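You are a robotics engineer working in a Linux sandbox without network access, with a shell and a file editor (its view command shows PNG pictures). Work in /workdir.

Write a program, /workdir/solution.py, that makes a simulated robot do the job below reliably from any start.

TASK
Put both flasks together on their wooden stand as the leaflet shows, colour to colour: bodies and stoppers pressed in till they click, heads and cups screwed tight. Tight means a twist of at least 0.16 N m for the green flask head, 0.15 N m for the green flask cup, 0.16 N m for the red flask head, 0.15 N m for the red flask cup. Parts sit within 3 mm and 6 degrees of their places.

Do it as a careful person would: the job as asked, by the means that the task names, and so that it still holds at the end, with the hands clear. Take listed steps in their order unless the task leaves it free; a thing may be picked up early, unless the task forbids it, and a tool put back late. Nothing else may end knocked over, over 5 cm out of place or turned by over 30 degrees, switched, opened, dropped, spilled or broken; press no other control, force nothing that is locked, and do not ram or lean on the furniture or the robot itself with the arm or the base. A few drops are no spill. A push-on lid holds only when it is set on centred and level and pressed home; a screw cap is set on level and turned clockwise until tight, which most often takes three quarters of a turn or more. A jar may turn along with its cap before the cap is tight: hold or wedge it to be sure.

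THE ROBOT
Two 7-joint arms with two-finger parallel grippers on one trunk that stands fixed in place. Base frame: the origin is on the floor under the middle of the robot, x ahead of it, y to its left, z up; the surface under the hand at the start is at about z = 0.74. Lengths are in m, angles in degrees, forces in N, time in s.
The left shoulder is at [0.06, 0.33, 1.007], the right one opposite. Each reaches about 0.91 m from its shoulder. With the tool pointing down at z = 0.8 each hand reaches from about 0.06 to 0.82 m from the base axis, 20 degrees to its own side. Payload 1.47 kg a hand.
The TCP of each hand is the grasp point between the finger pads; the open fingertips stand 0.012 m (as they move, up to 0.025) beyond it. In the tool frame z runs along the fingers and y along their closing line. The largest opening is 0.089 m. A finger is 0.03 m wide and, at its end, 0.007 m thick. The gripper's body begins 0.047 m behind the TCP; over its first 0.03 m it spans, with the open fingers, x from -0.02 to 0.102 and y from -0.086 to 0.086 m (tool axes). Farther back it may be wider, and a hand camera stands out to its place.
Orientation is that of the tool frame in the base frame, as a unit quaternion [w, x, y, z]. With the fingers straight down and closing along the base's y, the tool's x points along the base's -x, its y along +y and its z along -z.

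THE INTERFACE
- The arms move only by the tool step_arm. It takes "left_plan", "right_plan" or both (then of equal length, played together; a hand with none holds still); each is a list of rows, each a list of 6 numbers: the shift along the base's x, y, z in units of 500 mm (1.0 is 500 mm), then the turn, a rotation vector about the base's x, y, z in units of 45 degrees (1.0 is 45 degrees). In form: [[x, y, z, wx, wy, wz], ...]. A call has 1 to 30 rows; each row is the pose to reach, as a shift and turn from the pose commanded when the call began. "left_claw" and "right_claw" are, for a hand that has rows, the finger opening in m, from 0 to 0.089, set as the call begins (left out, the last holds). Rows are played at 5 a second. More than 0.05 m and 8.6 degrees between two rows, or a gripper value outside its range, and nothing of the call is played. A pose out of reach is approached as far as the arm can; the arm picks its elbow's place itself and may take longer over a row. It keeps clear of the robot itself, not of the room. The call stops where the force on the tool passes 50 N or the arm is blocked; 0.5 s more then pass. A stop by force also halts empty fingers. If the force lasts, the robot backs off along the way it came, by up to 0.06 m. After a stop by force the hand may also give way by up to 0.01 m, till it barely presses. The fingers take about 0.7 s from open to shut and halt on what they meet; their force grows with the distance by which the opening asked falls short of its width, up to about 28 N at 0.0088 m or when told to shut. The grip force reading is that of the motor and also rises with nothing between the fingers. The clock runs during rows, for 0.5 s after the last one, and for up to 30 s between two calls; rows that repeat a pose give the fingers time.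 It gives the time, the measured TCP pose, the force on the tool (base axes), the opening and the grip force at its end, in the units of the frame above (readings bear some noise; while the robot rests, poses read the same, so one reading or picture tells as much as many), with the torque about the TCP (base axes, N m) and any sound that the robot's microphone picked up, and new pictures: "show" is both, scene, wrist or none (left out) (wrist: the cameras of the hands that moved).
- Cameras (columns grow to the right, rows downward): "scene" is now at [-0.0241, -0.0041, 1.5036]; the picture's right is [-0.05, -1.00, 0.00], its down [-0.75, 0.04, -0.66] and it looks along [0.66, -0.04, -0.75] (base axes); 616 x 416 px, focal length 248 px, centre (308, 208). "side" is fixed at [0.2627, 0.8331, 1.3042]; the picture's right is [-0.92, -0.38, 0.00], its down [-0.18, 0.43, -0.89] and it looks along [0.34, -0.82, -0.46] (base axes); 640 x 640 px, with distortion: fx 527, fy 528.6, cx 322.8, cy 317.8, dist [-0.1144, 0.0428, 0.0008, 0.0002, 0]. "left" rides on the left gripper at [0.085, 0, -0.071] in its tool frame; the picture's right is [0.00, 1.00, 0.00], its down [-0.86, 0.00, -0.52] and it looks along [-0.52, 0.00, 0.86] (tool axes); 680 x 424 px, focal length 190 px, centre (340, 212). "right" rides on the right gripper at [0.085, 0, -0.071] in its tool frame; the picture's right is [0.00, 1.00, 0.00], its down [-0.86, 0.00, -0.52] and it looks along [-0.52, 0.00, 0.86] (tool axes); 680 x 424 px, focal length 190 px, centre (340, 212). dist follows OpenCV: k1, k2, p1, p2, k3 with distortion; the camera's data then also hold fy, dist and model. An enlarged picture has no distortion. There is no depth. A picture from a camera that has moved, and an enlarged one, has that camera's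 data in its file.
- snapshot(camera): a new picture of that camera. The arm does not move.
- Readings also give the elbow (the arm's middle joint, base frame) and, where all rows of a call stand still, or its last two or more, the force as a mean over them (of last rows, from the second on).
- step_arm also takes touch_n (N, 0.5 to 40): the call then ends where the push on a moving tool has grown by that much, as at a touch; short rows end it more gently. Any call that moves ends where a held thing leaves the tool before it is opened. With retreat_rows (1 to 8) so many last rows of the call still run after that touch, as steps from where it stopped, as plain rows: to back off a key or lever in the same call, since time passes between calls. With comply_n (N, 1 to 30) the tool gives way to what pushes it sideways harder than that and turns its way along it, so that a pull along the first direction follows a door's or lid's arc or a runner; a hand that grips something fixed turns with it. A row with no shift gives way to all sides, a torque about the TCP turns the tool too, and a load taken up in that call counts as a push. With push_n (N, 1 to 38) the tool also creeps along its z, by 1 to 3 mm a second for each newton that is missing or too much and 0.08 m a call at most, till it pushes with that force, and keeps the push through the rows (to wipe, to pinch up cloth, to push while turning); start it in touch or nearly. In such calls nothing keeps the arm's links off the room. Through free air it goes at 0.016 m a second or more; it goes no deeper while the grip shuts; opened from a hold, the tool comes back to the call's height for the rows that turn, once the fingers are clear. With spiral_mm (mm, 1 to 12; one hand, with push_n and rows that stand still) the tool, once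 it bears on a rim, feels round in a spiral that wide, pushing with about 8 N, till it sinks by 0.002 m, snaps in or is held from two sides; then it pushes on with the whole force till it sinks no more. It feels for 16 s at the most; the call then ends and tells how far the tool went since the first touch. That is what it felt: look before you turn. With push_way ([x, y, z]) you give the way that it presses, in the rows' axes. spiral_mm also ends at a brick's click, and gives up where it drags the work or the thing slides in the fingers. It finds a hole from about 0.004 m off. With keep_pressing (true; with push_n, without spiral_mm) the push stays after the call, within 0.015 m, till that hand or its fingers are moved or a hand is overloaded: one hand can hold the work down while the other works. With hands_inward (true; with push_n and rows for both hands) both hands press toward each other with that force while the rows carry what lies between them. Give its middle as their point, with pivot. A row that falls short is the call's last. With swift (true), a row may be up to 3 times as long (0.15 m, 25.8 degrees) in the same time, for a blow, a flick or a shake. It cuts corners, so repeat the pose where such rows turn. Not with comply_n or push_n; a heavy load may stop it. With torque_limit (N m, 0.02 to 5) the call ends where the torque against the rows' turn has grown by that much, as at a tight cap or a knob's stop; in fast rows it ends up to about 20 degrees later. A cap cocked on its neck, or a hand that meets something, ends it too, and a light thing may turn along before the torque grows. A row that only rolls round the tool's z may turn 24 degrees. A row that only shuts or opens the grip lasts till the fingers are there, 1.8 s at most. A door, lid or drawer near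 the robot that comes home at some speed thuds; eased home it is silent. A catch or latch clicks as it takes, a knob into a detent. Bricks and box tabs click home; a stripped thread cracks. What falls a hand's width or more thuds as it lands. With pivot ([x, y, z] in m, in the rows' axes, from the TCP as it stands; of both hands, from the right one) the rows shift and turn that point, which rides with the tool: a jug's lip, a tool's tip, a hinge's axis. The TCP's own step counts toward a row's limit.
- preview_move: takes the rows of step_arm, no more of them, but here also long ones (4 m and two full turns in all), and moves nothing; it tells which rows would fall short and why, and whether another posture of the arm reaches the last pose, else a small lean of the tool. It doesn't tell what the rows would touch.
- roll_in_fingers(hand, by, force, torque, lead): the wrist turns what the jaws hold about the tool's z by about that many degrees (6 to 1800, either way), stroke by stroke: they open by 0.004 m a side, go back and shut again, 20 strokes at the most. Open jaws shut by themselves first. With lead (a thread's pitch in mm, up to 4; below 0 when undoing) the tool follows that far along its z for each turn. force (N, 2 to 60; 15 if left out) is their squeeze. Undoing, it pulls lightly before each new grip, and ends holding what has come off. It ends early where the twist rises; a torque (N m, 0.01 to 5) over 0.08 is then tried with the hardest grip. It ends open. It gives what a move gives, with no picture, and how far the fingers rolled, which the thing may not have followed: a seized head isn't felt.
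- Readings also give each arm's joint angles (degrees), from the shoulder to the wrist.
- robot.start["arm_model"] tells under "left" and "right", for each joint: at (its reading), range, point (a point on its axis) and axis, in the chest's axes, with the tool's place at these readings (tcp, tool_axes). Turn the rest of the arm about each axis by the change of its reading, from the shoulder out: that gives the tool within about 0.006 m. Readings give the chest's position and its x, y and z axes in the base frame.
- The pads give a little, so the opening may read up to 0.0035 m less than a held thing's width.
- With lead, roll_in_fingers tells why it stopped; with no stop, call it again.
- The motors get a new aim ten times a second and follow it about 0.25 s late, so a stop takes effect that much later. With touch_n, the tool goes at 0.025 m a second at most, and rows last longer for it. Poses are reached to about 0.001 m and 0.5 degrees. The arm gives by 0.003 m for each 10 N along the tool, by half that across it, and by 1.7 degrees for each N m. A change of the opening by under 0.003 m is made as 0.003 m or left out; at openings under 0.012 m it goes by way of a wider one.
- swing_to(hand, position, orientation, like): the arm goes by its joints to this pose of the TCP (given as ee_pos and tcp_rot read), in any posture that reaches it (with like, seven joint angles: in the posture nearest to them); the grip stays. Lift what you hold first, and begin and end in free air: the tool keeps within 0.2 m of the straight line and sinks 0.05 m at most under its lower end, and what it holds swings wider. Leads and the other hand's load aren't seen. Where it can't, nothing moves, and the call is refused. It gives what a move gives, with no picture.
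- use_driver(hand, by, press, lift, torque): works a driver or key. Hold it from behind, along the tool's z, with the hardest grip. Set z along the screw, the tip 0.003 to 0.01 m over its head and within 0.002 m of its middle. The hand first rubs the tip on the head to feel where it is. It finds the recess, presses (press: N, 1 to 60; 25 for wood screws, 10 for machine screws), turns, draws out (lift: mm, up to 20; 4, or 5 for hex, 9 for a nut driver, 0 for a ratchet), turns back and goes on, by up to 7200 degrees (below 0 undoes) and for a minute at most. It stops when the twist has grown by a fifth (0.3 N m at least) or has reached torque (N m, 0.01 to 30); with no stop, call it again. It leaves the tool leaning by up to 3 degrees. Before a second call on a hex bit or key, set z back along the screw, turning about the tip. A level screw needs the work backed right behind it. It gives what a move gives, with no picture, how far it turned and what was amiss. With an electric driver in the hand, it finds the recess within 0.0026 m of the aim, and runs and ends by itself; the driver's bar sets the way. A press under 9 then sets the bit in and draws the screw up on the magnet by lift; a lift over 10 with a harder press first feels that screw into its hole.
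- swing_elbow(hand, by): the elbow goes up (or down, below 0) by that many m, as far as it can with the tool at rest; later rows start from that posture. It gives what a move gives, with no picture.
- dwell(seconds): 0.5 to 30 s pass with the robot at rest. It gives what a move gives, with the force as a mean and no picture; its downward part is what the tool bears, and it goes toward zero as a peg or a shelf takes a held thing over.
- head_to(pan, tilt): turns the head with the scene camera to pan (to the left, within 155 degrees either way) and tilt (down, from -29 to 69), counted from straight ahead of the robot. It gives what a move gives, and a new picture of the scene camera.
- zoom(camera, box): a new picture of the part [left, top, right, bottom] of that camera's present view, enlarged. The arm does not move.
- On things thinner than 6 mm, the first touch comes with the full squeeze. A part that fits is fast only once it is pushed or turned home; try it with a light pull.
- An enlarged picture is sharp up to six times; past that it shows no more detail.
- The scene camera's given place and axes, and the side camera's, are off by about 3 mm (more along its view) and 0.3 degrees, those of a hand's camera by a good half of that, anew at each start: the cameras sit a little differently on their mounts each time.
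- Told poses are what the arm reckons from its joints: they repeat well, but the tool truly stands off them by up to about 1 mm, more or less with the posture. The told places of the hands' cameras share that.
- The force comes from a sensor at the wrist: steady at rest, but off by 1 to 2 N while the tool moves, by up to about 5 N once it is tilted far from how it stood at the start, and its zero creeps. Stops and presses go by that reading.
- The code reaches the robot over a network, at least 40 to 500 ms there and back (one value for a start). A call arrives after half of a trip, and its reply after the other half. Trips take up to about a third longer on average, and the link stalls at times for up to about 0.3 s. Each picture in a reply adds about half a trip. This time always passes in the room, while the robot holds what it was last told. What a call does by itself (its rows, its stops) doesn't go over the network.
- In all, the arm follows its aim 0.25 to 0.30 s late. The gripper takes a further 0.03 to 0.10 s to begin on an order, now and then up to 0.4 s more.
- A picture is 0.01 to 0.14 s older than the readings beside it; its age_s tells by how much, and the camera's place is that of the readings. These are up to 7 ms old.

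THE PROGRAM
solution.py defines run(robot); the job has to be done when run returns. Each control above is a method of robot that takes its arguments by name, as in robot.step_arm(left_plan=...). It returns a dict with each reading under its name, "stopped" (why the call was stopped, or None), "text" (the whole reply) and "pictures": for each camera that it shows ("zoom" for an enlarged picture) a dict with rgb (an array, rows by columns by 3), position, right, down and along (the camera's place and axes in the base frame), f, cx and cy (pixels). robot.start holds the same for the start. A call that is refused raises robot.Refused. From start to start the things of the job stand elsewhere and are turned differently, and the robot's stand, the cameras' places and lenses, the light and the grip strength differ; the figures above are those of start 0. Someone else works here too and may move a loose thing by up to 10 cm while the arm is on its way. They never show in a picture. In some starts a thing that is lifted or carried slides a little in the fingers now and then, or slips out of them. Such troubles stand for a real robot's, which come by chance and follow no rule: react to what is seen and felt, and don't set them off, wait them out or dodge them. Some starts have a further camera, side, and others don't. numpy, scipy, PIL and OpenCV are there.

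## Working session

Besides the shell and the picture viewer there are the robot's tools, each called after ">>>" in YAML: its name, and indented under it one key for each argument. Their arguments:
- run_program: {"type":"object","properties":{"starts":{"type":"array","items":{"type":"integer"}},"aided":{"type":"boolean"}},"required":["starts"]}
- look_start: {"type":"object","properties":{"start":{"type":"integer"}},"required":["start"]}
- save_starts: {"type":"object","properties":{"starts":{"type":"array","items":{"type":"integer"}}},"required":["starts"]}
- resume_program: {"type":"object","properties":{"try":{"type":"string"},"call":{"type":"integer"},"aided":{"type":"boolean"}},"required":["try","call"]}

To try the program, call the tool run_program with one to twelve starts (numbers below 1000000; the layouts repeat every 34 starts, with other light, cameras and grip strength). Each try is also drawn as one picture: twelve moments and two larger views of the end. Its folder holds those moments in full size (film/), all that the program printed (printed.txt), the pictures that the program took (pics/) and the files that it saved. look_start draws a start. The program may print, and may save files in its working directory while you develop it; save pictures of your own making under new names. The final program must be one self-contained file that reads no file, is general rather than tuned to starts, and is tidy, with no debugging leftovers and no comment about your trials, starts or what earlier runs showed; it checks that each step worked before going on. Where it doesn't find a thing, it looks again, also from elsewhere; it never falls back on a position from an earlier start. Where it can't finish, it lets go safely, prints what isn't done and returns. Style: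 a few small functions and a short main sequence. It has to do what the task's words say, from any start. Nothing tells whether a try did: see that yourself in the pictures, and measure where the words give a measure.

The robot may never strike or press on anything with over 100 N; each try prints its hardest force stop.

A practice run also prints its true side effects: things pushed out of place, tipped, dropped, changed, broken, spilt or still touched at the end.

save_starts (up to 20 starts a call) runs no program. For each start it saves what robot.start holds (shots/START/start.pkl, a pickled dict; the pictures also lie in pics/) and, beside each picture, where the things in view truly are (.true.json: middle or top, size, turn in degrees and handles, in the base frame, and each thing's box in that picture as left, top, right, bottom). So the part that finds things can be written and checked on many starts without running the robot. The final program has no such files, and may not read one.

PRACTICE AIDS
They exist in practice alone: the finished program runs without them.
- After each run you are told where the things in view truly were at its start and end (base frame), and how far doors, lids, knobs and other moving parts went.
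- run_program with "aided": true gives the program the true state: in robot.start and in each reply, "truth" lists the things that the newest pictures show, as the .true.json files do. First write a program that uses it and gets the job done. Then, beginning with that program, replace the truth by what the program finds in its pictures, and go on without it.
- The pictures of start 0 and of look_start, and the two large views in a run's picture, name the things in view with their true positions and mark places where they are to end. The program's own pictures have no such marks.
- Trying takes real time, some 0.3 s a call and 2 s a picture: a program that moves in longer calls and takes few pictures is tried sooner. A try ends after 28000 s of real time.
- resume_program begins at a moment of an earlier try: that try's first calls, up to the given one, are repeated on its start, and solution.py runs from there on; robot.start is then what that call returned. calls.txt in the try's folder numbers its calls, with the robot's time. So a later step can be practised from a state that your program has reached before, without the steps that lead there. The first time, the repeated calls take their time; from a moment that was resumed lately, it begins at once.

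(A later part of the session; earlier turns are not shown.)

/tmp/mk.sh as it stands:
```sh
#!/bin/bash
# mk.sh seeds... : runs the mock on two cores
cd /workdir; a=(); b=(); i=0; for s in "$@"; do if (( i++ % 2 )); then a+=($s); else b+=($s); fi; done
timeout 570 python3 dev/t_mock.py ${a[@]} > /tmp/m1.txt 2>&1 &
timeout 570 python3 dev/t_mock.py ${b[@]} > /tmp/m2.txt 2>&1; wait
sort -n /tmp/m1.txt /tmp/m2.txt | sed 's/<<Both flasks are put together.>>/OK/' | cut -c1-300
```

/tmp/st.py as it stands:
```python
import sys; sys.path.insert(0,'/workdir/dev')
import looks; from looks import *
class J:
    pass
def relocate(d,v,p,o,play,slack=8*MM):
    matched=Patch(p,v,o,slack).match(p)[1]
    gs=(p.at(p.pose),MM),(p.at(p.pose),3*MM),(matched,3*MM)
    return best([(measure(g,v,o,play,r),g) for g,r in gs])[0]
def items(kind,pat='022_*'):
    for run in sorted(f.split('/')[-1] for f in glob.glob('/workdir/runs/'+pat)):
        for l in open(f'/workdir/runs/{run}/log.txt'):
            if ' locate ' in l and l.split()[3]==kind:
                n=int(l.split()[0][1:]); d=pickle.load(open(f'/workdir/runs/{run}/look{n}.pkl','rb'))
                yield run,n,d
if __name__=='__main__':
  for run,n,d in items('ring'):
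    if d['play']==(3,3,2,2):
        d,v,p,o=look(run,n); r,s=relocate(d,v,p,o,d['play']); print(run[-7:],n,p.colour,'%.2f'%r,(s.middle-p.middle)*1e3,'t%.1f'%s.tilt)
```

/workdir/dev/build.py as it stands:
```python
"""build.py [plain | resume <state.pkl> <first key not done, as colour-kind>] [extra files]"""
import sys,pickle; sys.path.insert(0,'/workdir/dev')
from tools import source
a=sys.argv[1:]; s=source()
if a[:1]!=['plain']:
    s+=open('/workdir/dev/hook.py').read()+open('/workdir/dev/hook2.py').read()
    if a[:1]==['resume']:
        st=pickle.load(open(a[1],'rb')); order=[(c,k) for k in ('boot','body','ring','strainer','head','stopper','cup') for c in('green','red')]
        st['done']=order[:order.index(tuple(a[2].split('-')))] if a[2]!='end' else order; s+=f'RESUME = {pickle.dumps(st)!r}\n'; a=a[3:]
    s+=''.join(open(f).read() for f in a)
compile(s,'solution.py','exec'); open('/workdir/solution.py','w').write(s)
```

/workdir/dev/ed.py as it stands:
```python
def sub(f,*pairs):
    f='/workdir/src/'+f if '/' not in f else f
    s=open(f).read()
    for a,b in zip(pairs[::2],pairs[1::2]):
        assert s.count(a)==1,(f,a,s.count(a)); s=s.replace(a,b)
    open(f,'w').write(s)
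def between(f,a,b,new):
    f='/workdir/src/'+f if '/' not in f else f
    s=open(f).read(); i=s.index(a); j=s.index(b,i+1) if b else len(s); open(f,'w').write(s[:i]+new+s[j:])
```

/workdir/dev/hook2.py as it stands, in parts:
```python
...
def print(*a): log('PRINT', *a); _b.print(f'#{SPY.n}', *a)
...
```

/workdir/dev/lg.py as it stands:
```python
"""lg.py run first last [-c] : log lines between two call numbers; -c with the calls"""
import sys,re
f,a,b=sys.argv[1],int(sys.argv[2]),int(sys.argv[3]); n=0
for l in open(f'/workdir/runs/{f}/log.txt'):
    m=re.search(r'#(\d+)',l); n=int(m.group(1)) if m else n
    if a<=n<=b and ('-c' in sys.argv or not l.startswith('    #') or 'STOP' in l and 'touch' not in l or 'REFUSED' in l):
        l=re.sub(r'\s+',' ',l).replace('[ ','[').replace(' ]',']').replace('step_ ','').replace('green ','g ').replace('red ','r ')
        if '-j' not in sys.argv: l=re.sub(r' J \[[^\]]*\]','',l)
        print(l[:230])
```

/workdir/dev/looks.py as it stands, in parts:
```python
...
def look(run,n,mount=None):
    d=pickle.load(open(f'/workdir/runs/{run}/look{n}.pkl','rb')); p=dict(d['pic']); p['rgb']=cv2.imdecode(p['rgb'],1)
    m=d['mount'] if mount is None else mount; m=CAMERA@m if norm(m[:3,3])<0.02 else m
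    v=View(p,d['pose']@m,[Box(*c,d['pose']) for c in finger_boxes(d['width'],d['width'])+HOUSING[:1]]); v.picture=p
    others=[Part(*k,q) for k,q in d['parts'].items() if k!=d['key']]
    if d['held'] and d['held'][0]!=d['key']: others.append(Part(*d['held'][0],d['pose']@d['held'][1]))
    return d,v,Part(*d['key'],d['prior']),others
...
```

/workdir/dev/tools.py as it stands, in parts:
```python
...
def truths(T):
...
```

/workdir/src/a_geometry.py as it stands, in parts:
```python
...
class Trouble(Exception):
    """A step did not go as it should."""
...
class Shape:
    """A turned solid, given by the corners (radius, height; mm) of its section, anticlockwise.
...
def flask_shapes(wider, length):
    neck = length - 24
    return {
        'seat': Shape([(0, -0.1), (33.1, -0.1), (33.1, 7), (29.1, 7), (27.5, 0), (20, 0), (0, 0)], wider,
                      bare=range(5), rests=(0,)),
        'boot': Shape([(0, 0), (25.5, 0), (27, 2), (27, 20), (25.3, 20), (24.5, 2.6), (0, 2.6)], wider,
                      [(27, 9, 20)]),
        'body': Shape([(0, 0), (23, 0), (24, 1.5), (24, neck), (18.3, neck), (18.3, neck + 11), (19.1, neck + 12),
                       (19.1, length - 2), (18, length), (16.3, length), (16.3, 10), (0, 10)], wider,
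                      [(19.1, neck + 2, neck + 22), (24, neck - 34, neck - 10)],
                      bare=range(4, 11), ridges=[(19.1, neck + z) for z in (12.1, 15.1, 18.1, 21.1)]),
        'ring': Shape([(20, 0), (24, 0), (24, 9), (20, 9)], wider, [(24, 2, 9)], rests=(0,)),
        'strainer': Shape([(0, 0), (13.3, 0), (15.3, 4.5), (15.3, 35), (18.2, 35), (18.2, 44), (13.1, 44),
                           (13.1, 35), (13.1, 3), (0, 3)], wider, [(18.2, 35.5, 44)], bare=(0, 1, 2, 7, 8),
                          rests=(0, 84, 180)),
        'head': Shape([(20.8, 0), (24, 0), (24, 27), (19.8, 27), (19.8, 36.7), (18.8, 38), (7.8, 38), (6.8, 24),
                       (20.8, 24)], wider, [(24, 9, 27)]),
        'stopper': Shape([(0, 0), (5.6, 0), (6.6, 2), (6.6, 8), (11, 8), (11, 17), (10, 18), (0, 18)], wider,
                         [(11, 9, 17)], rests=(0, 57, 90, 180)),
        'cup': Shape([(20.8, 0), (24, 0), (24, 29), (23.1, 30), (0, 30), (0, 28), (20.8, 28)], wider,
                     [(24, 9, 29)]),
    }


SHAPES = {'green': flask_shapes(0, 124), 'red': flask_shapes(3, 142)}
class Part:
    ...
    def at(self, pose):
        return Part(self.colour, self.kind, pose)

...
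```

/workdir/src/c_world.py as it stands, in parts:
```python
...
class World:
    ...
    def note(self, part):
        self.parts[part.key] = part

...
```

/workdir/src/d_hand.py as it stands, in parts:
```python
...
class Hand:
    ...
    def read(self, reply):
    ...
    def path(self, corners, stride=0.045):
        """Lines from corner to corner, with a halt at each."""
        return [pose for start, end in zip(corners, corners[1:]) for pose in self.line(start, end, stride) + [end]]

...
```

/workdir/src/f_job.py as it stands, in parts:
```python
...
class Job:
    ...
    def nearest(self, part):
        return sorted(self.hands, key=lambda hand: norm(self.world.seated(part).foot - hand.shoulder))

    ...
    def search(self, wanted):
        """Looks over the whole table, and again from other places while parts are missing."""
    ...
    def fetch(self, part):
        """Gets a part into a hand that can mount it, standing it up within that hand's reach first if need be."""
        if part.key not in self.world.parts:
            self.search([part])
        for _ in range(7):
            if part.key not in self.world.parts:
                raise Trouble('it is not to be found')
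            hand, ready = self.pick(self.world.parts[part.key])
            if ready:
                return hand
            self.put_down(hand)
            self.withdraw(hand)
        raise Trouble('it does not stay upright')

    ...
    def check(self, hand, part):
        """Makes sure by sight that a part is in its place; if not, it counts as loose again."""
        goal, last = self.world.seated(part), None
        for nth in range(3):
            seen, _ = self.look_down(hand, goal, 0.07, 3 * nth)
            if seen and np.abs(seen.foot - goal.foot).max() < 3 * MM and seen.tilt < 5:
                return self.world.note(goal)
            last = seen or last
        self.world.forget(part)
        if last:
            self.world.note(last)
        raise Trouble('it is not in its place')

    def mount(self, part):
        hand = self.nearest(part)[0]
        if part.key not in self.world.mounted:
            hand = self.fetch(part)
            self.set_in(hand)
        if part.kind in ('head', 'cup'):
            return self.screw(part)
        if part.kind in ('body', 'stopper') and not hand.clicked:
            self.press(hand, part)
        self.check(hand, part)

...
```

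```bash
cd /workdir; cat > /tmp/st2.py <<'E'
exec(open('/tmp/st.py').read().split("if __name__")[0])
L=[(run,n) for run,n,d in items('strainer') if d['play']==(3,3,2,2)]
D=[look(r,n) for r,n in L]
for ro,ri,top in eval(sys.argv[1]):
    for c,w in(('green',0),('red',3)):
        SHAPES[c]['strainer']=Shape([(0,0),(13.3,0),(15.3,4.5),(15.3,35),(ro,35),(ro,top),(ri,top),(ri,35),(ri,3),(0,3)],w,[(ro,35.5,44)],bare=(0,1,2,7,8),rests=(0,84,180))
    out=[]
    for d,v,p,o in D:
        p=p.at(p.pose); r,s=relocate(d,v,p,o,d['play']); t=truths(d['truth'])[p.key][0]
        out.append((r,*((s.foot+s.axis*.022-t)*1e3),(s.foot-p.foot)[2]*1e3))
    out=np.array(out); print(ro,ri,top,'rating %.2f %.2f'%(out[:,0].min(),out[:,0].mean()),'errz',out[:,3],'mv',out[:,4].min().round(1),out[:,4].max().round(1),flush=True)
E
python3 /tmp/st2.py "[(18.2,13.1,44),(18.5,13.3,44),(18.5,13.1,44)]" > /tmp/a.txt & python3 /tmp/st2.py "[(18.2,13.4,44),(18.6,13.6,44),(18.8,13.4,44)]" > /tmp/b.txt; wait; cat /tmp/a.txt /tmp/b.txt
```

```text
18.2 13.1 44 rating 1.51 1.61 errz [1.9 1.5 1.7 1.9 2.2 1.5 1.5 1.  0.6 2.6 2.3 2.5 2.4 2.1] mv 1.6 3.2
18.5 13.3 44 rating 1.53 1.61 errz [ 0.4  0.2  0.2  0.5  0.5  0.2  0.1 -0.9 -0.7  1.1  0.9  1.2  1.   0.8] mv -0.3 1.9
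18.5 13.1 44 rating 1.36 1.46 errz [ 0.4  0.4  0.4  0.7  0.6  0.3  0.2 -0.4 -0.5  1.2  1.1  1.3  1.2  0.9] mv 0.2 2.1
18.2 13.4 44 rating 1.31 1.39 errz [1.6 1.2 1.5 1.5 1.7 1.1 1.1 0.3 0.2 2.3 1.9 2.2 2.1 1.7] mv 0.9 2.9
18.6 13.6 44 rating 1.37 1.47 errz [-0.4 -0.8 -0.7 -0.4 -0.3 -0.6 -0.6 -2.  -1.5  0.3  0.1  0.5  0.3 -0.1] mv -1.4 1.2
18.8 13.4 44 rating 1.38 1.49 errz [-1.2 -1.  -1.2 -1.1 -0.9 -1.  -1.1 -2.4 -2.  -0.3 -0.3 -0.  -0.2 -0.5] mv -1.8 0.7
```

```bash
cd /workdir; python3 - <<'E'
import sys; sys.path.insert(0,'dev')
from ed import *
sub('a_geometry.py','''(15.3, 35), (18.2, 35), (18.2, 44), (13.1, 44),
                           (13.1, 35), (13.1, 3), (0, 3)], wider, [(18.2, 35.5, 44)]''','''(15.3, 35), (18.5, 35), (18.5, 44), (13.3, 44),
                           (13.3, 35), (13.3, 3), (0, 3)], wider, [(18.5, 35.5, 44)]''')
sub('f_job.py','''        if part.key not in self.world.parts:
            self.search([part])
        for _ in range(7):
            if part.key not in self.world.parts:
                raise Trouble('it is not to be found')
            hand, ready''','''        for _ in range(7):
            hand, ready''','''        hand = self.nearest(part)[0]
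        if part.key not in self.world.mounted:
''','''        hand = self.nearest(part)[0]
        if part.key not in self.world.parts:
            self.search([part])
        if part.key not in self.world.parts:
            return self.check(hand, part)  # it isn't on the table, so it may be on the flask after all
        if part.key not in self.world.mounted:
''','''                return self.world.note(goal)
''','''                self.world.mounted.add(part.key)
                return self.world.note(goal)
''',"raise Trouble('it is not in its place')","raise Trouble('it is not seen in its place')")
E
grep -n "def mount" -A18 src/f_job.py; python3 dev/build.py
```

```text
325:    def mount(self, part):
326-        hand = self.nearest(part)[0]
327-        if part.key not in self.world.parts:
328-            self.search([part])
329-        if part.key not in self.world.parts:
330-            return self.check(hand, part)  # it isn't on the table, so it may be on the flask after all
331-        if part.key not in self.world.mounted:
332-            hand = self.fetch(part)
333-            self.set_in(hand)
334-        if part.kind in ('head', 'cup'):
335-            return self.screw(part)
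336-        if part.kind in ('body', 'stopper') and not hand.clicked:
337-            self.press(hand, part)
338-        self.check(hand, part)
339-
340-    def aim_loop(self, colour):
341-        """Turns a finished flask in its seat, by its cup, if the ring's loop doesn't point outward."""
342-        cup, wanted = self.world.parts[colour, 'cup'], self.world.seated(Part(colour, 'ring'))
343-        hand = self.nearest(cup)[0]
```

```bash
cd /workdir; python3 - <<'E'
import sys; sys.path.insert(0,'dev')
from ed import *
sub('f_job.py','''            return self.check(hand, part)  # it isn't''','''            self.check(hand, part)  # it isn't''',
"and not hand.clicked:\n            self.press","and not any(each.clicked for each in self.hands):\n            self.press",
'''        """Gets a part into a hand that can mount it, standing it up within that hand's reach first if need be."""
''','''        """Gets a part into a hand that can mount it, standing it up within that hand's reach first if need be."""
        for hand in self.hands:
            hand.clicked = False
''')
E
python3 dev/build.py; /tmp/mk.sh 28 23
```

```text
23 58s t687 swings 67 limit 13 g-cupr; J3 -113 r-stopperr; swing 53 r-cup; elbow 248 prep*; wrist 227 search*; OK
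28 64s t685 swings 67 limit 16 r-headl; J3 -56 calibr; swing 53 r-cup; elbow 162 prep*; wrist 169 r-body; OK
```

>>> run_program:
  starts: [17,19,24,28,20,23,16,30]
  aided: true

```text
start 17: the program ran to its end; ended at 1233 s after 622 calls; force stops 0; side effects: none; picture: runs/024_start17/film.png
truly, at the start (base frame, m): green flask boot middle [0.485, 0.189, 0.759], turned -68.0 degrees; green carry ring middle [0.401, -0.08, 0.744], turned 50.0 degrees; small tea strainer middle [0.64, -0.2, 0.771], turned -107.0 degrees; red flask boot middle [0.505, -0.276, 0.759], turned -77.0 degrees; red carry ring middle [0.538, 0.336, 0.753], turned 79.0 degrees; large tea strainer middle [0.677, 0.518, 0.762], turned -93.0 degrees; green flask body middle [0.634, 0.382, 0.773], turned 151.0 degrees; green flask head middle [0.727, 0.326, 0.768], turned 177.0 degrees; green spout stopper middle [0.729, 0.491, 0.749], turned -89.0 degrees; green flask cup middle [0.644, -0.113, 0.764], turned -143.0 degrees; red flask body middle [0.717, 0.047, 0.776], turned -170.0 degrees; red flask head middle [0.737, -0.137, 0.768], turned 70.0 degrees; red spout stopper middle [0.753, -0.215, 0.752], turned 125.0 degrees; red flask cup middle [0.64, 0.279, 0.764], turned 96.0 degrees; flask stand middle [0.603, 0.06, 0.758], turned -90.0 degrees; flask kit board middle [0.603, 0.06, 0.747], turned -90.0 degrees
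truly, at the end (base frame, m): green flask boot middle [0.604, 0.119, 0.771], turned -92.0 degrees; green carry ring middle [0.604, 0.127, 0.869], turned 88.0 degrees; small tea strainer middle [0.604, 0.119, 0.875], turned -82.0 degrees; red flask boot middle [0.603, -0.001, 0.771], turned -47.0 degrees; red carry ring middle [0.603, -0.009, 0.887], turned -89.0 degrees; large tea strainer middle [0.604, -0.001, 0.893], turned -129.0 degrees; green flask body middle [0.604, 0.119, 0.826], turned 163.0 degrees; green flask head middle [0.604, 0.119, 0.894], turned -161.0 degrees; green spout stopper middle [0.604, 0.119, 0.914], turned 39.0 degrees; green flask cup middle [0.604, 0.119, 0.917], turned -110.0 degrees; red flask body middle [0.603, -0.001, 0.835], turned 7.0 degrees; red flask head middle [0.603, -0.001, 0.912], turned 104.0 degrees; red spout stopper middle [0.603, -0.001, 0.932], turned 93.0 degrees; red flask cup middle [0.603, -0.001, 0.935], turned 67.0 degrees
#154 red body: it slipped out of the fingers
#622 Both flasks are put together.
end t1232 calls 622

start 19: the program ran to its end; ended at 1449 s after 722 calls; force stops 0; side effects: none; picture: runs/024_start19/film.png
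truly, at the start (base frame, m): green flask boot middle [0.524, 0.243, 0.759], turned 56.0 degrees; green carry ring middle [0.459, -0.01, 0.744], turned 81.0 degrees; small tea strainer middle [0.67, -0.048, 0.771], turned 30.0 degrees; red flask boot middle [0.414, -0.184, 0.75], turned -26.0 degrees; red carry ring middle [0.547, 0.45, 0.753], turned -169.0 degrees; large tea strainer middle [0.72, 0.453, 0.771], turned 10.0 degrees; green flask body middle [0.73, 0.294, 0.773], turned 76.0 degrees; green flask head middle [0.722, 0.563, 0.759], turned -81.0 degrees; green spout stopper middle [0.788, 0.307, 0.758], turned 17.0 degrees; green flask cup middle [0.807, 0.014, 0.761], turned -27.0 degrees; red flask body middle [0.806, -0.222, 0.775], turned 3.0 degrees; red flask head middle [0.646, -0.127, 0.768], turned -156.0 degrees; red spout stopper middle [0.656, -0.299, 0.752], turned 178.0 degrees; red flask cup middle [0.639, 0.414, 0.764], turned -66.0 degrees; flask stand middle [0.653, 0.11, 0.758], turned -90.0 degrees; flask kit board middle [0.653, 0.11, 0.747], turned -90.0 degrees
truly, at the end (base frame, m): green flask boot middle [0.654, 0.168, 0.771], turned 33.0 degrees; green carry ring middle [0.654, 0.177, 0.869], turned 90.0 degrees; small tea strainer middle [0.654, 0.168, 0.875], turned 92.0 degrees; red flask boot middle [0.653, 0.048, 0.771], turned -37.0 degrees; red carry ring middle [0.653, 0.039, 0.887], turned -91.0 degrees; large tea strainer middle [0.653, 0.048, 0.893], turned -18.0 degrees; green flask body middle [0.654, 0.168, 0.826], turned 34.0 degrees; green flask head middle [0.654, 0.168, 0.894], turned -102.0 degrees; green spout stopper middle [0.654, 0.168, 0.914], turned 41.0 degrees; green flask cup middle [0.654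, 0.168, 0.917], turned 5.0 degrees; red flask body middle [0.653, 0.048, 0.835], turned -17.0 degrees; red flask head middle [0.653, 0.048, 0.912], turned -125.0 degrees; red spout stopper middle [0.653, 0.048, 0.932], turned -54.0 degrees; red flask cup middle [0.653, 0.048, 0.935], turned -84.0 degrees
#178 red body: it slipped out of the fingers
#460 green stopper: it slipped out of the fingers
#496 green stopper: it is no longer where it was
#722 Both flasks are put together.
end t1449 calls 722

start 24: the program ran to its end; ended at 1318 s after 668 calls; force stops 0; side effects: none; picture: runs/024_start24/film.png
truly, at the start (base frame, m): green flask boot middle [0.37, 0.38, 0.75], turned -106.0 degrees; green carry ring middle [0.393, 0.041, 0.744], turned -82.0 degrees; small tea strainer middle [0.655, -0.286, 0.757], turned 176.0 degrees; red flask boot middle [0.529, -0.25, 0.757], turned -62.0 degrees; red carry ring middle [0.532, 0.457, 0.753], turned -51.0 degrees; large tea strainer middle [0.732, 0.402, 0.771], turned 105.0 degrees; green flask body middle [0.712, 0.285, 0.773], turned -119.0 degrees; green flask head middle [0.712, 0.484, 0.768], turned 136.0 degrees; green spout stopper middle [0.602, 0.482, 0.758], turned -22.0 degrees; green flask cup middle [0.715, 0.155, 0.764], turned -178.0 degrees; red flask body middle [0.713, 0.041, 0.776], turned -83.0 degrees; red flask head middle [0.603, -0.103, 0.768], turned -90.0 degrees; red spout stopper middle [0.73, -0.194, 0.758], turned 64.0 degrees; red flask cup middle [0.647, 0.605, 0.755], turned -24.0 degrees; flask stand middle [0.603, 0.16, 0.758], turned -90.0 degrees; flask kit board middle [0.603, 0.16, 0.747], turned -90.0 degrees
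truly, at the end (base frame, m): green flask boot middle [0.603, 0.22, 0.771], turned -122.0 degrees; green carry ring middle [0.603, 0.229, 0.869], turned 94.0 degrees; small tea strainer middle [0.603, 0.22, 0.875], turned 42.0 degrees; red flask boot middle [0.603, 0.1, 0.771], turned -24.0 degrees; red carry ring middle [0.603, 0.091, 0.887], turned -89.0 degrees; large tea strainer middle [0.603, 0.099, 0.893], turned 38.0 degrees; green flask body middle [0.603, 0.22, 0.826], turned 108.0 degrees; green flask head middle [0.603, 0.22, 0.894], turned 91.0 degrees; green spout stopper middle [0.603, 0.22, 0.914], turned -41.0 degrees; green flask cup middle [0.603, 0.22, 0.917], turned 168.0 degrees; red flask body middle [0.603, 0.1, 0.835], turned -106.0 degrees; red flask head middle [0.603, 0.1, 0.912], turned -109.0 degrees; red spout stopper middle [0.603, 0.1, 0.932], turned 101.0 degrees; red flask cup middle [0.603, 0.1, 0.935], turned -99.0 degrees
#68 green boot: the fingers did not get hold of it
#73 green boot: it is no longer where it was
#165 green body: it does not go in
#194 green body: it does not go in
#225 green body: it does not go in
#668 Both flasks are put together.
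end t1318 calls 668

start 28: the program ran to its end; ended at 1367 s after 623 calls; force stops 0; side effects: none; picture: runs/024_start28/film.png
truly, at the start (base frame, m): green flask boot middle [0.522, -0.055, 0.759], turned 108.0 degrees; green carry ring middle [0.509, -0.272, 0.752], turned 96.0 degrees; small tea strainer middle [0.692, -0.368, 0.771], turned 121.0 degrees; red flask boot middle [0.61, -0.314, 0.759], turned 175.0 degrees; red carry ring middle [0.523, 0.371, 0.753], turned 168.0 degrees; large tea strainer middle [0.774, 0.272, 0.771], turned 165.0 degrees; green flask body middle [0.704, 0.433, 0.77], turned 86.0 degrees; green flask head middle [0.635, 0.285, 0.768], turned 145.0 degrees; green spout stopper middle [0.711, 0.324, 0.758], turned 59.0 degrees; green flask cup middle [0.753, -0.011, 0.764], turned -133.0 degrees; red flask body middle [0.87, -0.34, 0.767], turned -16.0 degrees; red flask head middle [0.696, -0.27, 0.768], turned -156.0 degrees; red spout stopper middle [0.689, -0.167, 0.758], turned 154.0 degrees; red flask cup middle [0.704, 0.194, 0.764], turned 80.0 degrees; flask stand middle [0.653, 0.01, 0.758], turned -90.0 degrees; folded yellow t-shirt middle [0.708, 0.878, 0.778], turned -89.0 degrees
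truly, at the end (base frame, m): green flask boot middle [0.652, 0.072, 0.771], turned 61.0 degrees; green carry ring middle [0.652, 0.08, 0.869], turned 91.0 degrees; small tea strainer middle [0.652, 0.072, 0.875], turned 132.0 degrees; red flask boot middle [0.654, -0.047, 0.771], turned -162.0 degrees; red carry ring middle [0.654, -0.056, 0.887], turned -91.0 degrees; large tea strainer middle [0.654, -0.046, 0.893], turned 140.0 degrees; green flask body middle [0.652, 0.072, 0.826], turned 54.0 degrees; green flask head middle [0.652, 0.072, 0.894], turned 100.0 degrees; green spout stopper middle [0.652, 0.072, 0.914], turned 13.0 degrees; green flask cup middle [0.652, 0.072, 0.917], turned -159.0 degrees; red flask body middle [0.654, -0.047, 0.835], turned 82.0 degrees; red flask head middle [0.654, -0.047, 0.912], turned -130.0 degrees; red spout stopper middle [0.654, -0.047, 0.932], turned 180.0 degrees; red flask cup middle [0.654, -0.047, 0.935], turned 53.0 degrees
#168 red body: it is no longer where it was
#623 Both flasks are put together.
end t1367 calls 623

start 20: the program ran to its end; ended at 1087 s after 541 calls; force stops 0; side effects: none; picture: runs/024_start20/film.png
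truly, at the start (base frame, m): green flask boot middle [0.446, 0.243, 0.755], turned 135.0 degrees; green carry ring middle [0.501, -0.012, 0.753], turned -64.0 degrees; small tea strainer middle [0.609, -0.312, 0.771], turned -176.0 degrees; red flask boot middle [0.46, -0.262, 0.758], turned -49.0 degrees; red carry ring middle [0.506, 0.348, 0.753], turned -5.0 degrees; large tea strainer middle [0.647, 0.347, 0.771], turned -58.0 degrees; green flask body middle [0.709, 0.173, 0.773], turned -128.0 degrees; green flask head middle [0.725, 0.393, 0.768], turned 135.0 degrees; green spout stopper middle [0.67, 0.245, 0.758], turned 24.0 degrees; green flask cup middle [0.734, -0.025, 0.764], turned 3.0 degrees; red flask body middle [0.601, -0.237, 0.776], turned 138.0 degrees; red flask head middle [0.715, -0.282, 0.768], turned 166.0 degrees; red spout stopper middle [0.604, -0.136, 0.758], turned 153.0 degrees; red flask cup middle [0.673, 0.533, 0.755], turned 178.0 degrees; flask stand middle [0.603, 0.06, 0.758], turned -90.0 degrees; flask kit board middle [0.603, 0.06, 0.747], turned -90.0 degrees
truly, at the end (base frame, m): green flask boot middle [0.605, 0.119, 0.771], turned 116.0 degrees; green carry ring middle [0.605, 0.127, 0.868], turned 91.0 degrees; small tea strainer middle [0.605, 0.119, 0.875], turned -138.0 degrees; red flask boot middle [0.605, -0.001, 0.771], turned -84.0 degrees; red carry ring middle [0.605, -0.009, 0.887], turned -90.0 degrees; large tea strainer middle [0.605, 0.0, 0.893], turned -89.0 degrees; green flask body middle [0.605, 0.119, 0.826], turned 25.0 degrees; green flask head middle [0.605, 0.119, 0.893], turned 69.0 degrees; green spout stopper middle [0.605, 0.119, 0.915], turned 10.0 degrees; green flask cup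 middle [0.605, 0.119, 0.917], turned 39.0 degrees; red flask body middle [0.605, -0.001, 0.835], turned 122.0 degrees; red flask head middle [0.605, -0.001, 0.912], turned -161.0 degrees; red spout stopper middle [0.605, -0.001, 0.932], turned -179.0 degrees; red flask cup middle [0.605, -0.001, 0.935], turned 150.0 degrees
#469 red cup: it is no longer where it was
#541 Both flasks are put together.
end t1087 calls 541

start 23: the program ran to its end; ended at 1554 s after 679 calls; force stops 0; side effects: none; picture: runs/024_start23/film.png
truly, at the start (base frame, m): green flask boot middle [0.476, 0.146, 0.759], turned 179.0 degrees; green carry ring middle [0.327, -0.303, 0.744], turned -25.0 degrees; small tea strainer middle [0.735, -0.329, 0.771], turned 160.0 degrees; red flask boot middle [0.408, -0.218, 0.75], turned 171.0 degrees; red carry ring middle [0.481, 0.265, 0.753], turned 83.0 degrees; large tea strainer middle [0.693, 0.223, 0.771], turned -90.0 degrees; green flask body middle [0.598, 0.141, 0.773], turned 20.0 degrees; green flask head middle [0.616, 0.267, 0.768], turned 142.0 degrees; green spout stopper middle [0.596, 0.349, 0.758], turned -91.0 degrees; green flask cup middle [0.754, 0.041, 0.761], turned -179.0 degrees; red flask body middle [0.738, -0.106, 0.776], turned -14.0 degrees; red flask head middle [0.6, -0.283, 0.768], turned 52.0 degrees; red spout stopper middle [0.668, -0.483, 0.749], turned -112.0 degrees; red flask cup middle [0.687, 0.355, 0.764], turned 98.0 degrees; flask stand middle [0.603, -0.04, 0.758], turned -90.0 degrees; flask kit board middle [0.603, -0.04, 0.747], turned -90.0 degrees
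truly, at the end (base frame, m): green flask boot middle [0.602, 0.02, 0.771], turned 144.0 degrees; green carry ring middle [0.602, 0.029, 0.869], turned 90.0 degrees; small tea strainer middle [0.602, 0.021, 0.875], turned -172.0 degrees; red flask boot middle [0.602, -0.099, 0.771], turned -169.0 degrees; red carry ring middle [0.602, -0.108, 0.887], turned -91.0 degrees; large tea strainer middle [0.602, -0.099, 0.893], turned -72.0 degrees; green flask body middle [0.602, 0.02, 0.826], turned 61.0 degrees; green flask head middle [0.602, 0.02, 0.894], turned 109.0 degrees; green spout stopper middle [0.602, 0.02, 0.914], turned -126.0 degrees; green flask cup middle [0.602, 0.02, 0.917], turned 94.0 degrees; red flask body middle [0.602, -0.099, 0.835], turned 124.0 degrees; red flask head middle [0.602, -0.099, 0.912], turned 75.0 degrees; red spout stopper middle [0.602, -0.099, 0.932], turned 45.0 degrees; red flask cup middle [0.602, -0.099, 0.935], turned 69.0 degrees
#107 green body: it slipped out of the fingers
#321 red strainer: it slipped out of the fingers
#539 green cup: the fingers met something on the way to it
#679 Both flasks are put together.
end t1553 calls 679

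start 16: the program ran to its end; ended at 1236 s after 580 calls; force stops 0; side effects: none; picture: runs/024_start16/film.png
truly, at the start (base frame, m): green flask boot middle [0.44, 0.056, 0.755], turned 1.0 degrees; green carry ring middle [0.533, -0.515, 0.753], turned -50.0 degrees; small tea strainer middle [0.635, -0.595, 0.757], turned -4.0 degrees; red flask boot middle [0.422, -0.286, 0.75], turned -1.0 degrees; red carry ring middle [0.514, 0.179, 0.753], turned -33.0 degrees; large tea strainer middle [0.706, -0.025, 0.771], turned -3.0 degrees; green flask body middle [0.693, 0.035, 0.811], turned -90.0 degrees; green flask head middle [0.665, 0.194, 0.768], turned -16.0 degrees; green spout stopper middle [0.632, 0.248, 0.758], turned 83.0 degrees; green flask cup middle [0.59, -0.418, 0.764], turned -103.0 degrees; red flask body middle [0.702, -0.16, 0.776], turned 101.0 degrees; red flask head middle [0.739, -0.394, 0.768], turned -154.0 degrees; red spout stopper middle [0.704, -0.495, 0.758], turned -156.0 degrees; red flask cup middle [0.622, 0.046, 0.764], turned 89.0 degrees; flask stand middle [0.603, -0.14, 0.758], turned -90.0 degrees; flask kit board middle [0.603, -0.14, 0.747], turned -90.0 degrees
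truly, at the end (base frame, m): green flask boot middle [0.604, -0.078, 0.771], turned 31.0 degrees; green carry ring middle [0.604, -0.07, 0.869], turned 91.0 degrees; small tea strainer middle [0.604, -0.078, 0.875], turned -18.0 degrees; red flask boot middle [0.604, -0.198, 0.771], turned -1.0 degrees; red carry ring middle [0.604, -0.206, 0.887], turned -90.0 degrees; large tea strainer middle [0.604, -0.198, 0.893], turned 18.0 degrees; green flask body middle [0.604, -0.078, 0.826], turned -88.0 degrees; green flask head middle [0.604, -0.078, 0.894], turned -31.0 degrees; green spout stopper middle [0.604, -0.078, 0.914], turned 53.0 degrees; green flask cup middle [0.604, -0.078, 0.917], turned -72.0 degrees; red flask body middle [0.604, -0.198, 0.835], turned 31.0 degrees; red flask head middle [0.604, -0.198, 0.912], turned -155.0 degrees; red spout stopper middle [0.604, -0.198, 0.932], turned -158.0 degrees; red flask cup middle [0.604, -0.198, 0.935], turned 76.0 degrees
#135 red body: it slipped out of the fingers
#580 Both flasks are put together.
end t1236 calls 580

start 30: the program ran to its end; ended at 805 s after 377 calls; force stops 0; side effects: none; picture: runs/024_start30/film.png
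truly, at the start (base frame, m): green flask boot middle [0.409, 0.117, 0.75], turned -142.0 degrees; green carry ring middle [0.544, -0.137, 0.753], turned -155.0 degrees; small tea strainer middle [0.771, -0.213, 0.771], turned -87.0 degrees; red flask boot middle [0.507, -0.37, 0.758], turned 49.0 degrees; red carry ring middle [0.528, 0.346, 0.744], turned 64.0 degrees; large tea strainer middle [0.744, 0.081, 0.771], turned 90.0 degrees; green flask body middle [0.674, 0.193, 0.773], turned 146.0 degrees; green flask head middle [0.757, 0.268, 0.768], turned -138.0 degrees; green spout stopper middle [0.688, 0.293, 0.758], turned 11.0 degrees; green flask cup middle [0.692, -0.322, 0.764], turned -165.0 degrees; red flask body middle [0.751, -0.429, 0.776], turned 39.0 degrees; red flask head middle [0.807, -0.329, 0.765], turned -84.0 degrees; red spout stopper middle [0.614, -0.433, 0.758], turned 81.0 degrees; red flask cup middle [0.671, 0.105, 0.764], turned -177.0 degrees; flask stand middle [0.653, -0.09, 0.758], turned -90.0 degrees; flask kit board middle [0.653, -0.09, 0.747], turned -90.0 degrees
truly, at the end (base frame, m): green flask boot middle [0.653, -0.029, 0.771], turned -174.0 degrees; green carry ring middle [0.653, -0.021, 0.869], turned 91.0 degrees; small tea strainer middle [0.653, -0.029, 0.875], turned -36.0 degrees; red flask boot middle [0.652, -0.15, 0.771], turned 67.0 degrees; red carry ring middle [0.528, 0.346, 0.744], turned 64.0 degrees; large tea strainer middle [0.744, 0.081, 0.771], turned 90.0 degrees; green flask body middle [0.653, -0.029, 0.826], turned -1.0 degrees; green flask head middle [0.653, -0.029, 0.894], turned -169.0 degrees; green spout stopper middle [0.653, -0.029, 0.914], turned -19.0 degrees; green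 flask cup middle [0.653, -0.029, 0.917], turned -137.0 degrees; red flask body middle [0.607, -0.251, 0.775], turned -64.0 degrees; red flask head middle [0.808, -0.329, 0.765], turned -84.0 degrees; red spout stopper middle [0.614, -0.433, 0.758], turned 81.0 degrees; red flask cup middle [0.671, 0.105, 0.764], turned -177.0 degrees
#151 red body: it slipped out of the fingers
#169 red body: it is no longer where it was
#170 red body: the right hand did not get through
#171 red body: the right hand did not get through
#172 red body: the right hand did not get through
#173 green ring: the right hand did not get through
#174 green ring: the right hand did not get through
#175 green ring: the right hand did not get through
#176 green ring: the right hand did not get through
#377 Not done: red body, red ring, red strainer, red head, red stopper, red cup
end t805 calls 377
```

```bash
cd /workdir; python3 dev/lg.py 024_start30 135 178 -c -j | cut -c1-210
```

```text
 #135 t245 r plan=2 [652.5 -30.7 891.4] F [0.1 -0.1 15.1] Tz 0.01 w 38.1 J [13 44 21 68 -16 69 8] 
 #136 t247 r plan=2 [652.7 -31. 889.8] F [0.4 -0.5 17.2] Tz 0.03 w 37.6 J [13 44 21 69 -16 68 8] heard: snap 
 #137 t248 r plan=2 [652.9 -30.9 890.1] F [0.7 0.3 0.8] Tz 0.02 w 37.6 J [14 45 21 67 -16 71 8] 
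 #138 t249 r plan=1 claw=0.0536 [652.8 -30.9 890.] F [0.3 0.3 0.1] Tz 0.02 w 53.2 J [14 45 21 67 -16 71 8] 
 check right g body (after #138, t249) 
 #139 t251 r plan=4 claw=0.07 [652.6 -31.1 935.8] F [0.3 0.2 -0.1] Tz 0.01 w 70.0 J [15 44 21 61 -15 78 7] 
 #140 locate g body 0.95 moved [-0.5 0.3 -0.2] [652.3 -30.7 825.] t0.4 ERR [-0.7 -0.7 -1.] t0 
 #141 t253 r plan=3 [644.6 -35.2 1018.4] F [0.4 0.1 0.] Tz 0.01 w 70.0 J [17 44 21 47 -14 91 5] 
 #142 t256 swing r [329.4 -420.3 1030.4] F [0.1 0.1 0.2] Tz 0.02 w 70.0 J [-4 -40 -11 140 -7 79 -11] 
 mount r body (after #142, t256) 
 pick r body (after #142, t256) 
 #143 preview right every row is in reach 
 plan right direct=False cost 17 pitch 105 tilt 15 yaw -19 gap 9 roomy=True 0.4s 
 #144 t260 r plan=12 claw=0.072 [771. -438.3 855.6] F [0.3 0.3 0.4] Tz 0.00 w 73.3 J [-2 46 -9 74 5 46 8] 
 #145 inspect r body [80.6 46.6 43.8 6.9] moved [3.7 6.3 0.3] [752.5 -425. 776.4] t89.6 ERR [-0.5 -1. 0.4] t90 
 #146 preview right every row is in reach 
 plan right direct=False cost 15 pitch 105 tilt 15 yaw -19 gap 9 roomy=True 0.2s 
 #147 t263 r plan=2 claw=0.072 [773.7 -432.2 855.5] F [0. 0.1 0.] Tz 0.01 w 73.3 J [-1 46 -9 73 5 46 9] 
 #148 t267 r plan=3 touch_n=5 [773.1 -432.5 787.2] F [0.3 0.4 0.4] Tz 0.00 w 73.3 J [-2 52 -8 76 5 38 10] 
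 #149 t269 r plan=1 claw=0.0 [773.1 -432.5 787.] F [0.7 0.4 0.4] Tz 0.00 w 53.2 J [-2 52 -8 76 5 38 10] 
 put_down right (after #149, t269) 
 #150 preview right every row is in reach 
 #151 t272 r plan=19 [646.6 -248. 846.7] F [-0.2 0.1 -0.4] Tz 0.01 w 0.0 J [10 23 -2 112 -1 31 3] STOP stopped in row 9 (right hand): the held thing left the tool; 
PRINT r body: it slipped out of the fingers 
 #152 t274 r plan=6 [646.6 -247.5 1027.4] F [0.2 0.3 -0.2] Tz 0.00 w 0.0 J [10 12 -2 97 -1 58 3] 
 #153 t276 swing r [329.9 -420.4 1030.1] F [0.5 0.2 0.] Tz 0.01 w 0.0 J [-4 -40 -11 140 -7 79 -11] 
 mount r body (after #153, t276) 
 search (after #153, t276) 
 #154 t277 l plan=1 claw=0.089 [329.9 419.7 1030.] F [-0.5 0.1 -0.6] Tz 0.01 w 88.7 J [-4 -40 -11 140 -7 79 -11] 
 #155 t280 swing l [531.4 35. 1069.5] F [-0.8 0. -0.9] Tz -0.02 w 88.7 J [-7 -4 44 113 -20 48 48] 
 #157 t283 swing l [532.1 355.4 1069.7] F [0.1 0. -0.8] Tz -0.03 w 88.7 J [0 -23 -3 134 1 38 -4] 
 #159 t286 swing l [330.3 419.7 1029.8] F [-0.3 -0.1 -0.3] Tz 0.01 w 88.7 J [-4 -39 -11 140 -7 79 -11] 
 #160 t288 r plan=1 claw=0.089 [329.8 -420.1 1030.1] F [0.2 0. 0.] Tz 0.01 w 88.7 J [-4 -40 -11 140 -7 79 -11] 
 #161 t290 swing r [531.5 -206.3 1070.2] F [0.1 0.6 0.] Tz -0.04 w 88.7 J [-2 -20 17 130 -4 40 18] 
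 #164 t293 swing r [531.7 -526.8 1069.7] F [0.4 0.5 0.1] Tz -0.03 w 88.7 J [4 -15 -28 125 8 42 -30] 
 #166 t296 swing r [330.5 -419.7 1029.6] F [0.3 -0.1 0.3] Tz 0.01 w 88.7 J [-4 -40 -11 140 -7 79 -11] 
 identify 1 views; missing 
 r body [605.6 -251.3 776.6] t90.7 ERR [-1.4 -0.3 1.6] t90 
 pick r body (after #166, t296) 
 #167 preview right every row is in reach 
 plan right direct=False cost 60 pitch 60 tilt 31 yaw 26 gap 4 roomy=True 0.4s 
 #168 t300 r plan=10 claw=0.062 [631.8 -237.7 854.1] F [0.6 0. -0.3] Tz 0.02 w 61.5 J [12 62 1 39 -8 108 -14] 
PRINT r body: it is no longer where it was 
 #170 t303 r plan=5 [601.1 -245. 996.9] F [0.5 -0.2 -0.1] Tz 0.01 w 61.5 J [13 58 -2 23 -8 128 -17] right hand out of reach, approached as far as the arm can: row 4 (row 4: the arm is stretched; short by 0.03 m
PRINT r body: the right hand did not get through 
 #171 t304 r plan=2 [597.5 -245.3 1004.9] F [0.5 0. 0.1] Tz 0.01 w 61.5 J [13 58 -2 21 -8 130 -17] right hand out of reach, approached as far as the arm can: row 1 (row 1: the arm is stretched; short by 0.02 m 
PRINT r body: the right hand did not get through 
 #172 t305 r plan=2 [596. -246.5 1009.7] F [0.2 0.1 -0.1] Tz 0.04 w 61.5 J [13 58 -2 22 -8 130 -18] right hand out of reach, approached as far as the arm can: row 1 (row 1: the arm is stretched; short by 0.016 
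PRINT r body: the right hand did not get through 
 #173 t306 r plan=2 [595. -246.4 1011.9] F [0.4 -0.1 0.] Tz 0.01 w 61.5 J [13 57 -2 22 -8 130 -18] right hand out of reach, approached as far as the arm can: row 1 (row 1: the arm is stretched; short by 0.013 m
PRINT g ring: the right hand did not get through 
 #174 t308 r plan=2 [594. -246.4 1014.4] F [0.4 -0.2 -0.3] Tz 0.01 w 61.5 J [13 57 -2 22 -8 130 -18] right hand out of reach, approached as far as the arm can: row 1 (row 1: the arm is stretched; short by 0.011
PRINT g ring: the right hand did not get through 
 #175 t308 r plan=2 [593.7 -246.6 1015.1] F [0.6 0. -0.1] Tz 0.01 w 61.5 J [13 57 -2 23 -8 130 -18] right hand out of reach, approached as far as the arm can: row 1 (row 1: the arm is stretched; short by 0.01 m
PRINT g ring: the right hand did not get through 
 #176 t310 r plan=2 [592.7 -246.7 1017.4] F [0.4 0. -0.1] Tz 0.03 w 61.5 J [13 56 -2 24 -7 130 -18] right hand out of reach, approached as far as the arm can: row 1 (row 1: the arm is stretched; short by 0.008 
PRINT g ring: the right hand did not get through 
 #177 t313 swing r [330.1 -420. 1029.8] F [0.3 0. -0.1] Tz 0.02 w 61.5 J [-4 -40 -11 140 -7 79 -11] 
 mount g ring (after #177, t313) 
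 pick g ring (after #177, t313) 
 #178 preview right every row is in reach 
 plan right direct=True cost 1 pitch 0 tilt 0 yaw 4 gap 9 roomy=True 0.4s 
```

```bash
cd /workdir; for x in "17 154" "19 178" "16 135" "23 107" "23 321" "19 460"; do set -- $x; echo "== $1"; python3 dev/lg.py 024_start$1 $(($2-7)) $2 -c | grep -v preview | cut -c1-200; done
```

```text
== 17
 #147 t234 r plan=15 claw=0.072 [694.6 25.1 853.5] F [-0.3 -1.4 0.] Tz 0.07 w 73.2 
 #148 inspect r body [90.8 62.7 43.3] moved [-2.1 1.6 0.4] [715. 49.4 777.] t90.3 ERR [0. -0.6 2.] t90 
 plan right direct=False cost 48 pitch 45 tilt 45 yaw 47 gap 9 roomy=True 0.2s 
 #150 t236 r plan=2 claw=0.072 [693. 25.5 854.6] F [-0.5 -1.8 -0.4] Tz 0.08 w 73.2 
 #151 t240 r plan=3 touch_n=5 [693.5 26.7 783.9] F [-0.5 -1.7 -0.2] Tz 0.08 w 73.2 
 #152 t241 r plan=1 claw=0.0 [693.4 26.8 783.9] F [-0.3 -1.8 -0.2] Tz 0.10 w 52.8 
 put_down right (after #152, t241) 
 #154 t243 r plan=20 [692.9 26.7 944.4] F [-0.6 -1.5 -0.6] Tz 0.04 w 0.0 STOP stopped in row 5 (right hand): the held thing left the tool; 
PRINT r body: it slipped out of the fingers 
== 19
 plan left direct=True cost 3 pitch 0 tilt 0 yaw -5 gap 9 roomy=True 0.4s 
 #172 t292 l plan=11 claw=0.0622 [351.9 -0.1 956.1] F [-0.1 0.2 0.2] Tz -0.01 w 61.6 
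 #173 inspect r body [99.8] moved [-0.8 -0.5 -2.2] [351.5 -0.4 811.] t0.1 ERR [-0.5 -0.4 0.] t0 
 plan left direct=True cost 3 pitch 0 tilt 0 yaw -15 gap 9 roomy=True 0.4s 
 #175 t294 l plan=3 claw=0.0622 [351.4 0.5 952.6] F [-0.1 0. 0.1] Tz -0.01 w 61.6 
 #176 t298 l plan=3 touch_n=5 [352.2 -1.2 883.9] F [-0.1 0.2 0.3] Tz 0.00 w 61.6 
 #177 t300 l plan=1 claw=0.0 [352.4 -1.1 884.] F [-0.1 0.3 0.4] Tz 0.00 w 43.7 
 set_in left (after #177, t300) 
 #178 t302 l plan=13 [472.8 19.6 963.2] F [-0.3 0.5 -0.1] Tz -0.01 w 0.0 STOP stopped in row 6 (left hand): the held thing left the tool; 
PRINT r body: it slipped out of the fingers 
== 16
 #128 t223 r plan=19 claw=0.062 [698.4 -136. 868.1] F [0.4 0.1 0.4] Tz -0.04 w 62.0 
 #129 inspect r body [100.7 85.2 42.] moved [-1.3 -0.6 0.2] [700.3 -160.6 776.4] t89.7 ERR [0.3 0.4 0.4] t90 
 plan right direct=False cost 120 pitch 60 tilt 30 yaw 99 gap 4 roomy=False 0.9s 
 #131 t226 r plan=6 claw=0.062 [696.9 -137.9 867.9] F [0.4 0.2 0.2] Tz -0.04 w 62.0 
 #132 t230 r plan=3 touch_n=5 [696.4 -137.4 798.2] F [0.4 0.1 -0.1] Tz -0.04 w 62.0 
 #133 t232 r plan=1 claw=0.0 [696.7 -137.7 799.3] F [0.2 -0.1 2.4] Tz -0.06 w 53.5 
 put_down right (after #133, t232) 
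 #135 t234 r plan=20 [685.3 -143.6 950.6] F [0.3 -0.1 -0.2] Tz -0.03 w 0.0 STOP stopped in row 4 (right hand): the held thing left the tool; 
PRINT r body: it slipped out of the fingers 
== 23
 #100 t200 l plan=11 claw=0.066 [616.8 146.8 853.4] F [0. -0.2 0.3] Tz -0.01 w 66.0 
 #101 inspect g body [101.1 76.3 6.4] moved [-2.8 12.5 0.2] [593.3 153.4 773.3] t89.7 ERR [0.3 -0.6 0.3] t90 
 plan left direct=False cost 42 pitch 60 tilt 30 yaw 19 gap 9 roomy=True 0.3s 
 #103 t203 l plan=2 claw=0.066 [616.2 162.3 857.8] F [-0.3 -0.5 0.2] Tz -0.02 w 66.0 
 #104 t207 l plan=3 touch_n=5 [616.7 161.5 788.1] F [-0.2 0.1 0.2] Tz 0.03 w 66.0 
 #105 t209 l plan=1 claw=0.0 [616.7 161.5 788.3] F [-0.2 0. -0.1] Tz 0.03 w 47.2 
 put_down left (after #105, t209) 
 #107 t212 l plan=20 [611.3 155.4 869.8] F [0.4 -0.7 0.7] Tz -0.05 w 2.3 STOP stopped in row 4 (left hand): the held thing left the tool; 
PRINT g body: it slipped out of the fingers 
== 23
 #314 t601 l plan=11 claw=0.061 [691.7 223.7 877.5] F [-0.6 -0.1 -0.3] Tz 0.01 w 60.8 
 #315 inspect r strainer [141.3 36. 32.9 29.] moved [-0.3 0.3 0.] [692.9 223.1 771.] t0.0 ERR [-0.1 0.1 0.] t0 
 plan left direct=False cost 9 pitch 0 tilt 0 yaw 0 gap 9 roomy=True 3.3s 
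 #317 t607 l plan=2 claw=0.061 [693. 222.7 877.7] F [-0.6 0.2 -0.4] Tz 0.01 w 60.8 
 #318 t611 l plan=3 touch_n=5 [692.5 224. 808.3] F [-0.6 -0.2 -0.3] Tz 0.01 w 60.8 
 #319 t613 l plan=1 claw=0.0 [692.7 223.9 808.7] F [-0.6 0.1 -0.4] Tz 0.01 w 42.8 
 put_down left (after #319, t613) 
 #321 t617 l plan=15 [476. 55.8 868.9] F [-0.7 0.2 -0.2] Tz 0.02 w 0.0 STOP stopped in row 10 (left hand): the held thing left the tool; 
PRINT r strainer: it slipped out of the fingers 
== 19
 #453 t880 l plan=13 claw=0.04 [782.1 306.2 850.5] F [-0.1 -0.2 1.] Tz -0.04 w 40.3 
 #454 inspect g stopper [111. 76.7 67.5 63.4 43.8] moved [0.9 -0.2 0.] [788.2 305.8 758.] t0.0 ERR [0.2 -1.2 0.] t0 
 plan left direct=False cost 23 pitch 15 tilt 15 yaw -0 gap 9 roomy=True 0.2s 
 #456 t882 l plan=2 claw=0.04 [783.1 306.3 850.4] F [-0.1 -0.2 0.8] Tz -0.03 w 40.3 
 #457 t885 l plan=3 touch_n=5 [783.2 305.4 780.4] F [-0.1 -0.3 1.2] Tz -0.02 w 40.3 
 #458 t886 l plan=1 claw=0.0 [783.2 305.4 780.5] F [0. -0.2 1.1] Tz -0.03 w 22.0 
 put_down left (after #458, t886) 
 #460 t891 l plan=20 [449.3 3.4 980.5] F [0.1 -0.2 0.8] Tz -0.04 w 0.0 STOP stopped in row 18 (left hand): the held thing left the tool; heard: thud 
PRINT g stopper: it slipped out of the fingers 
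```

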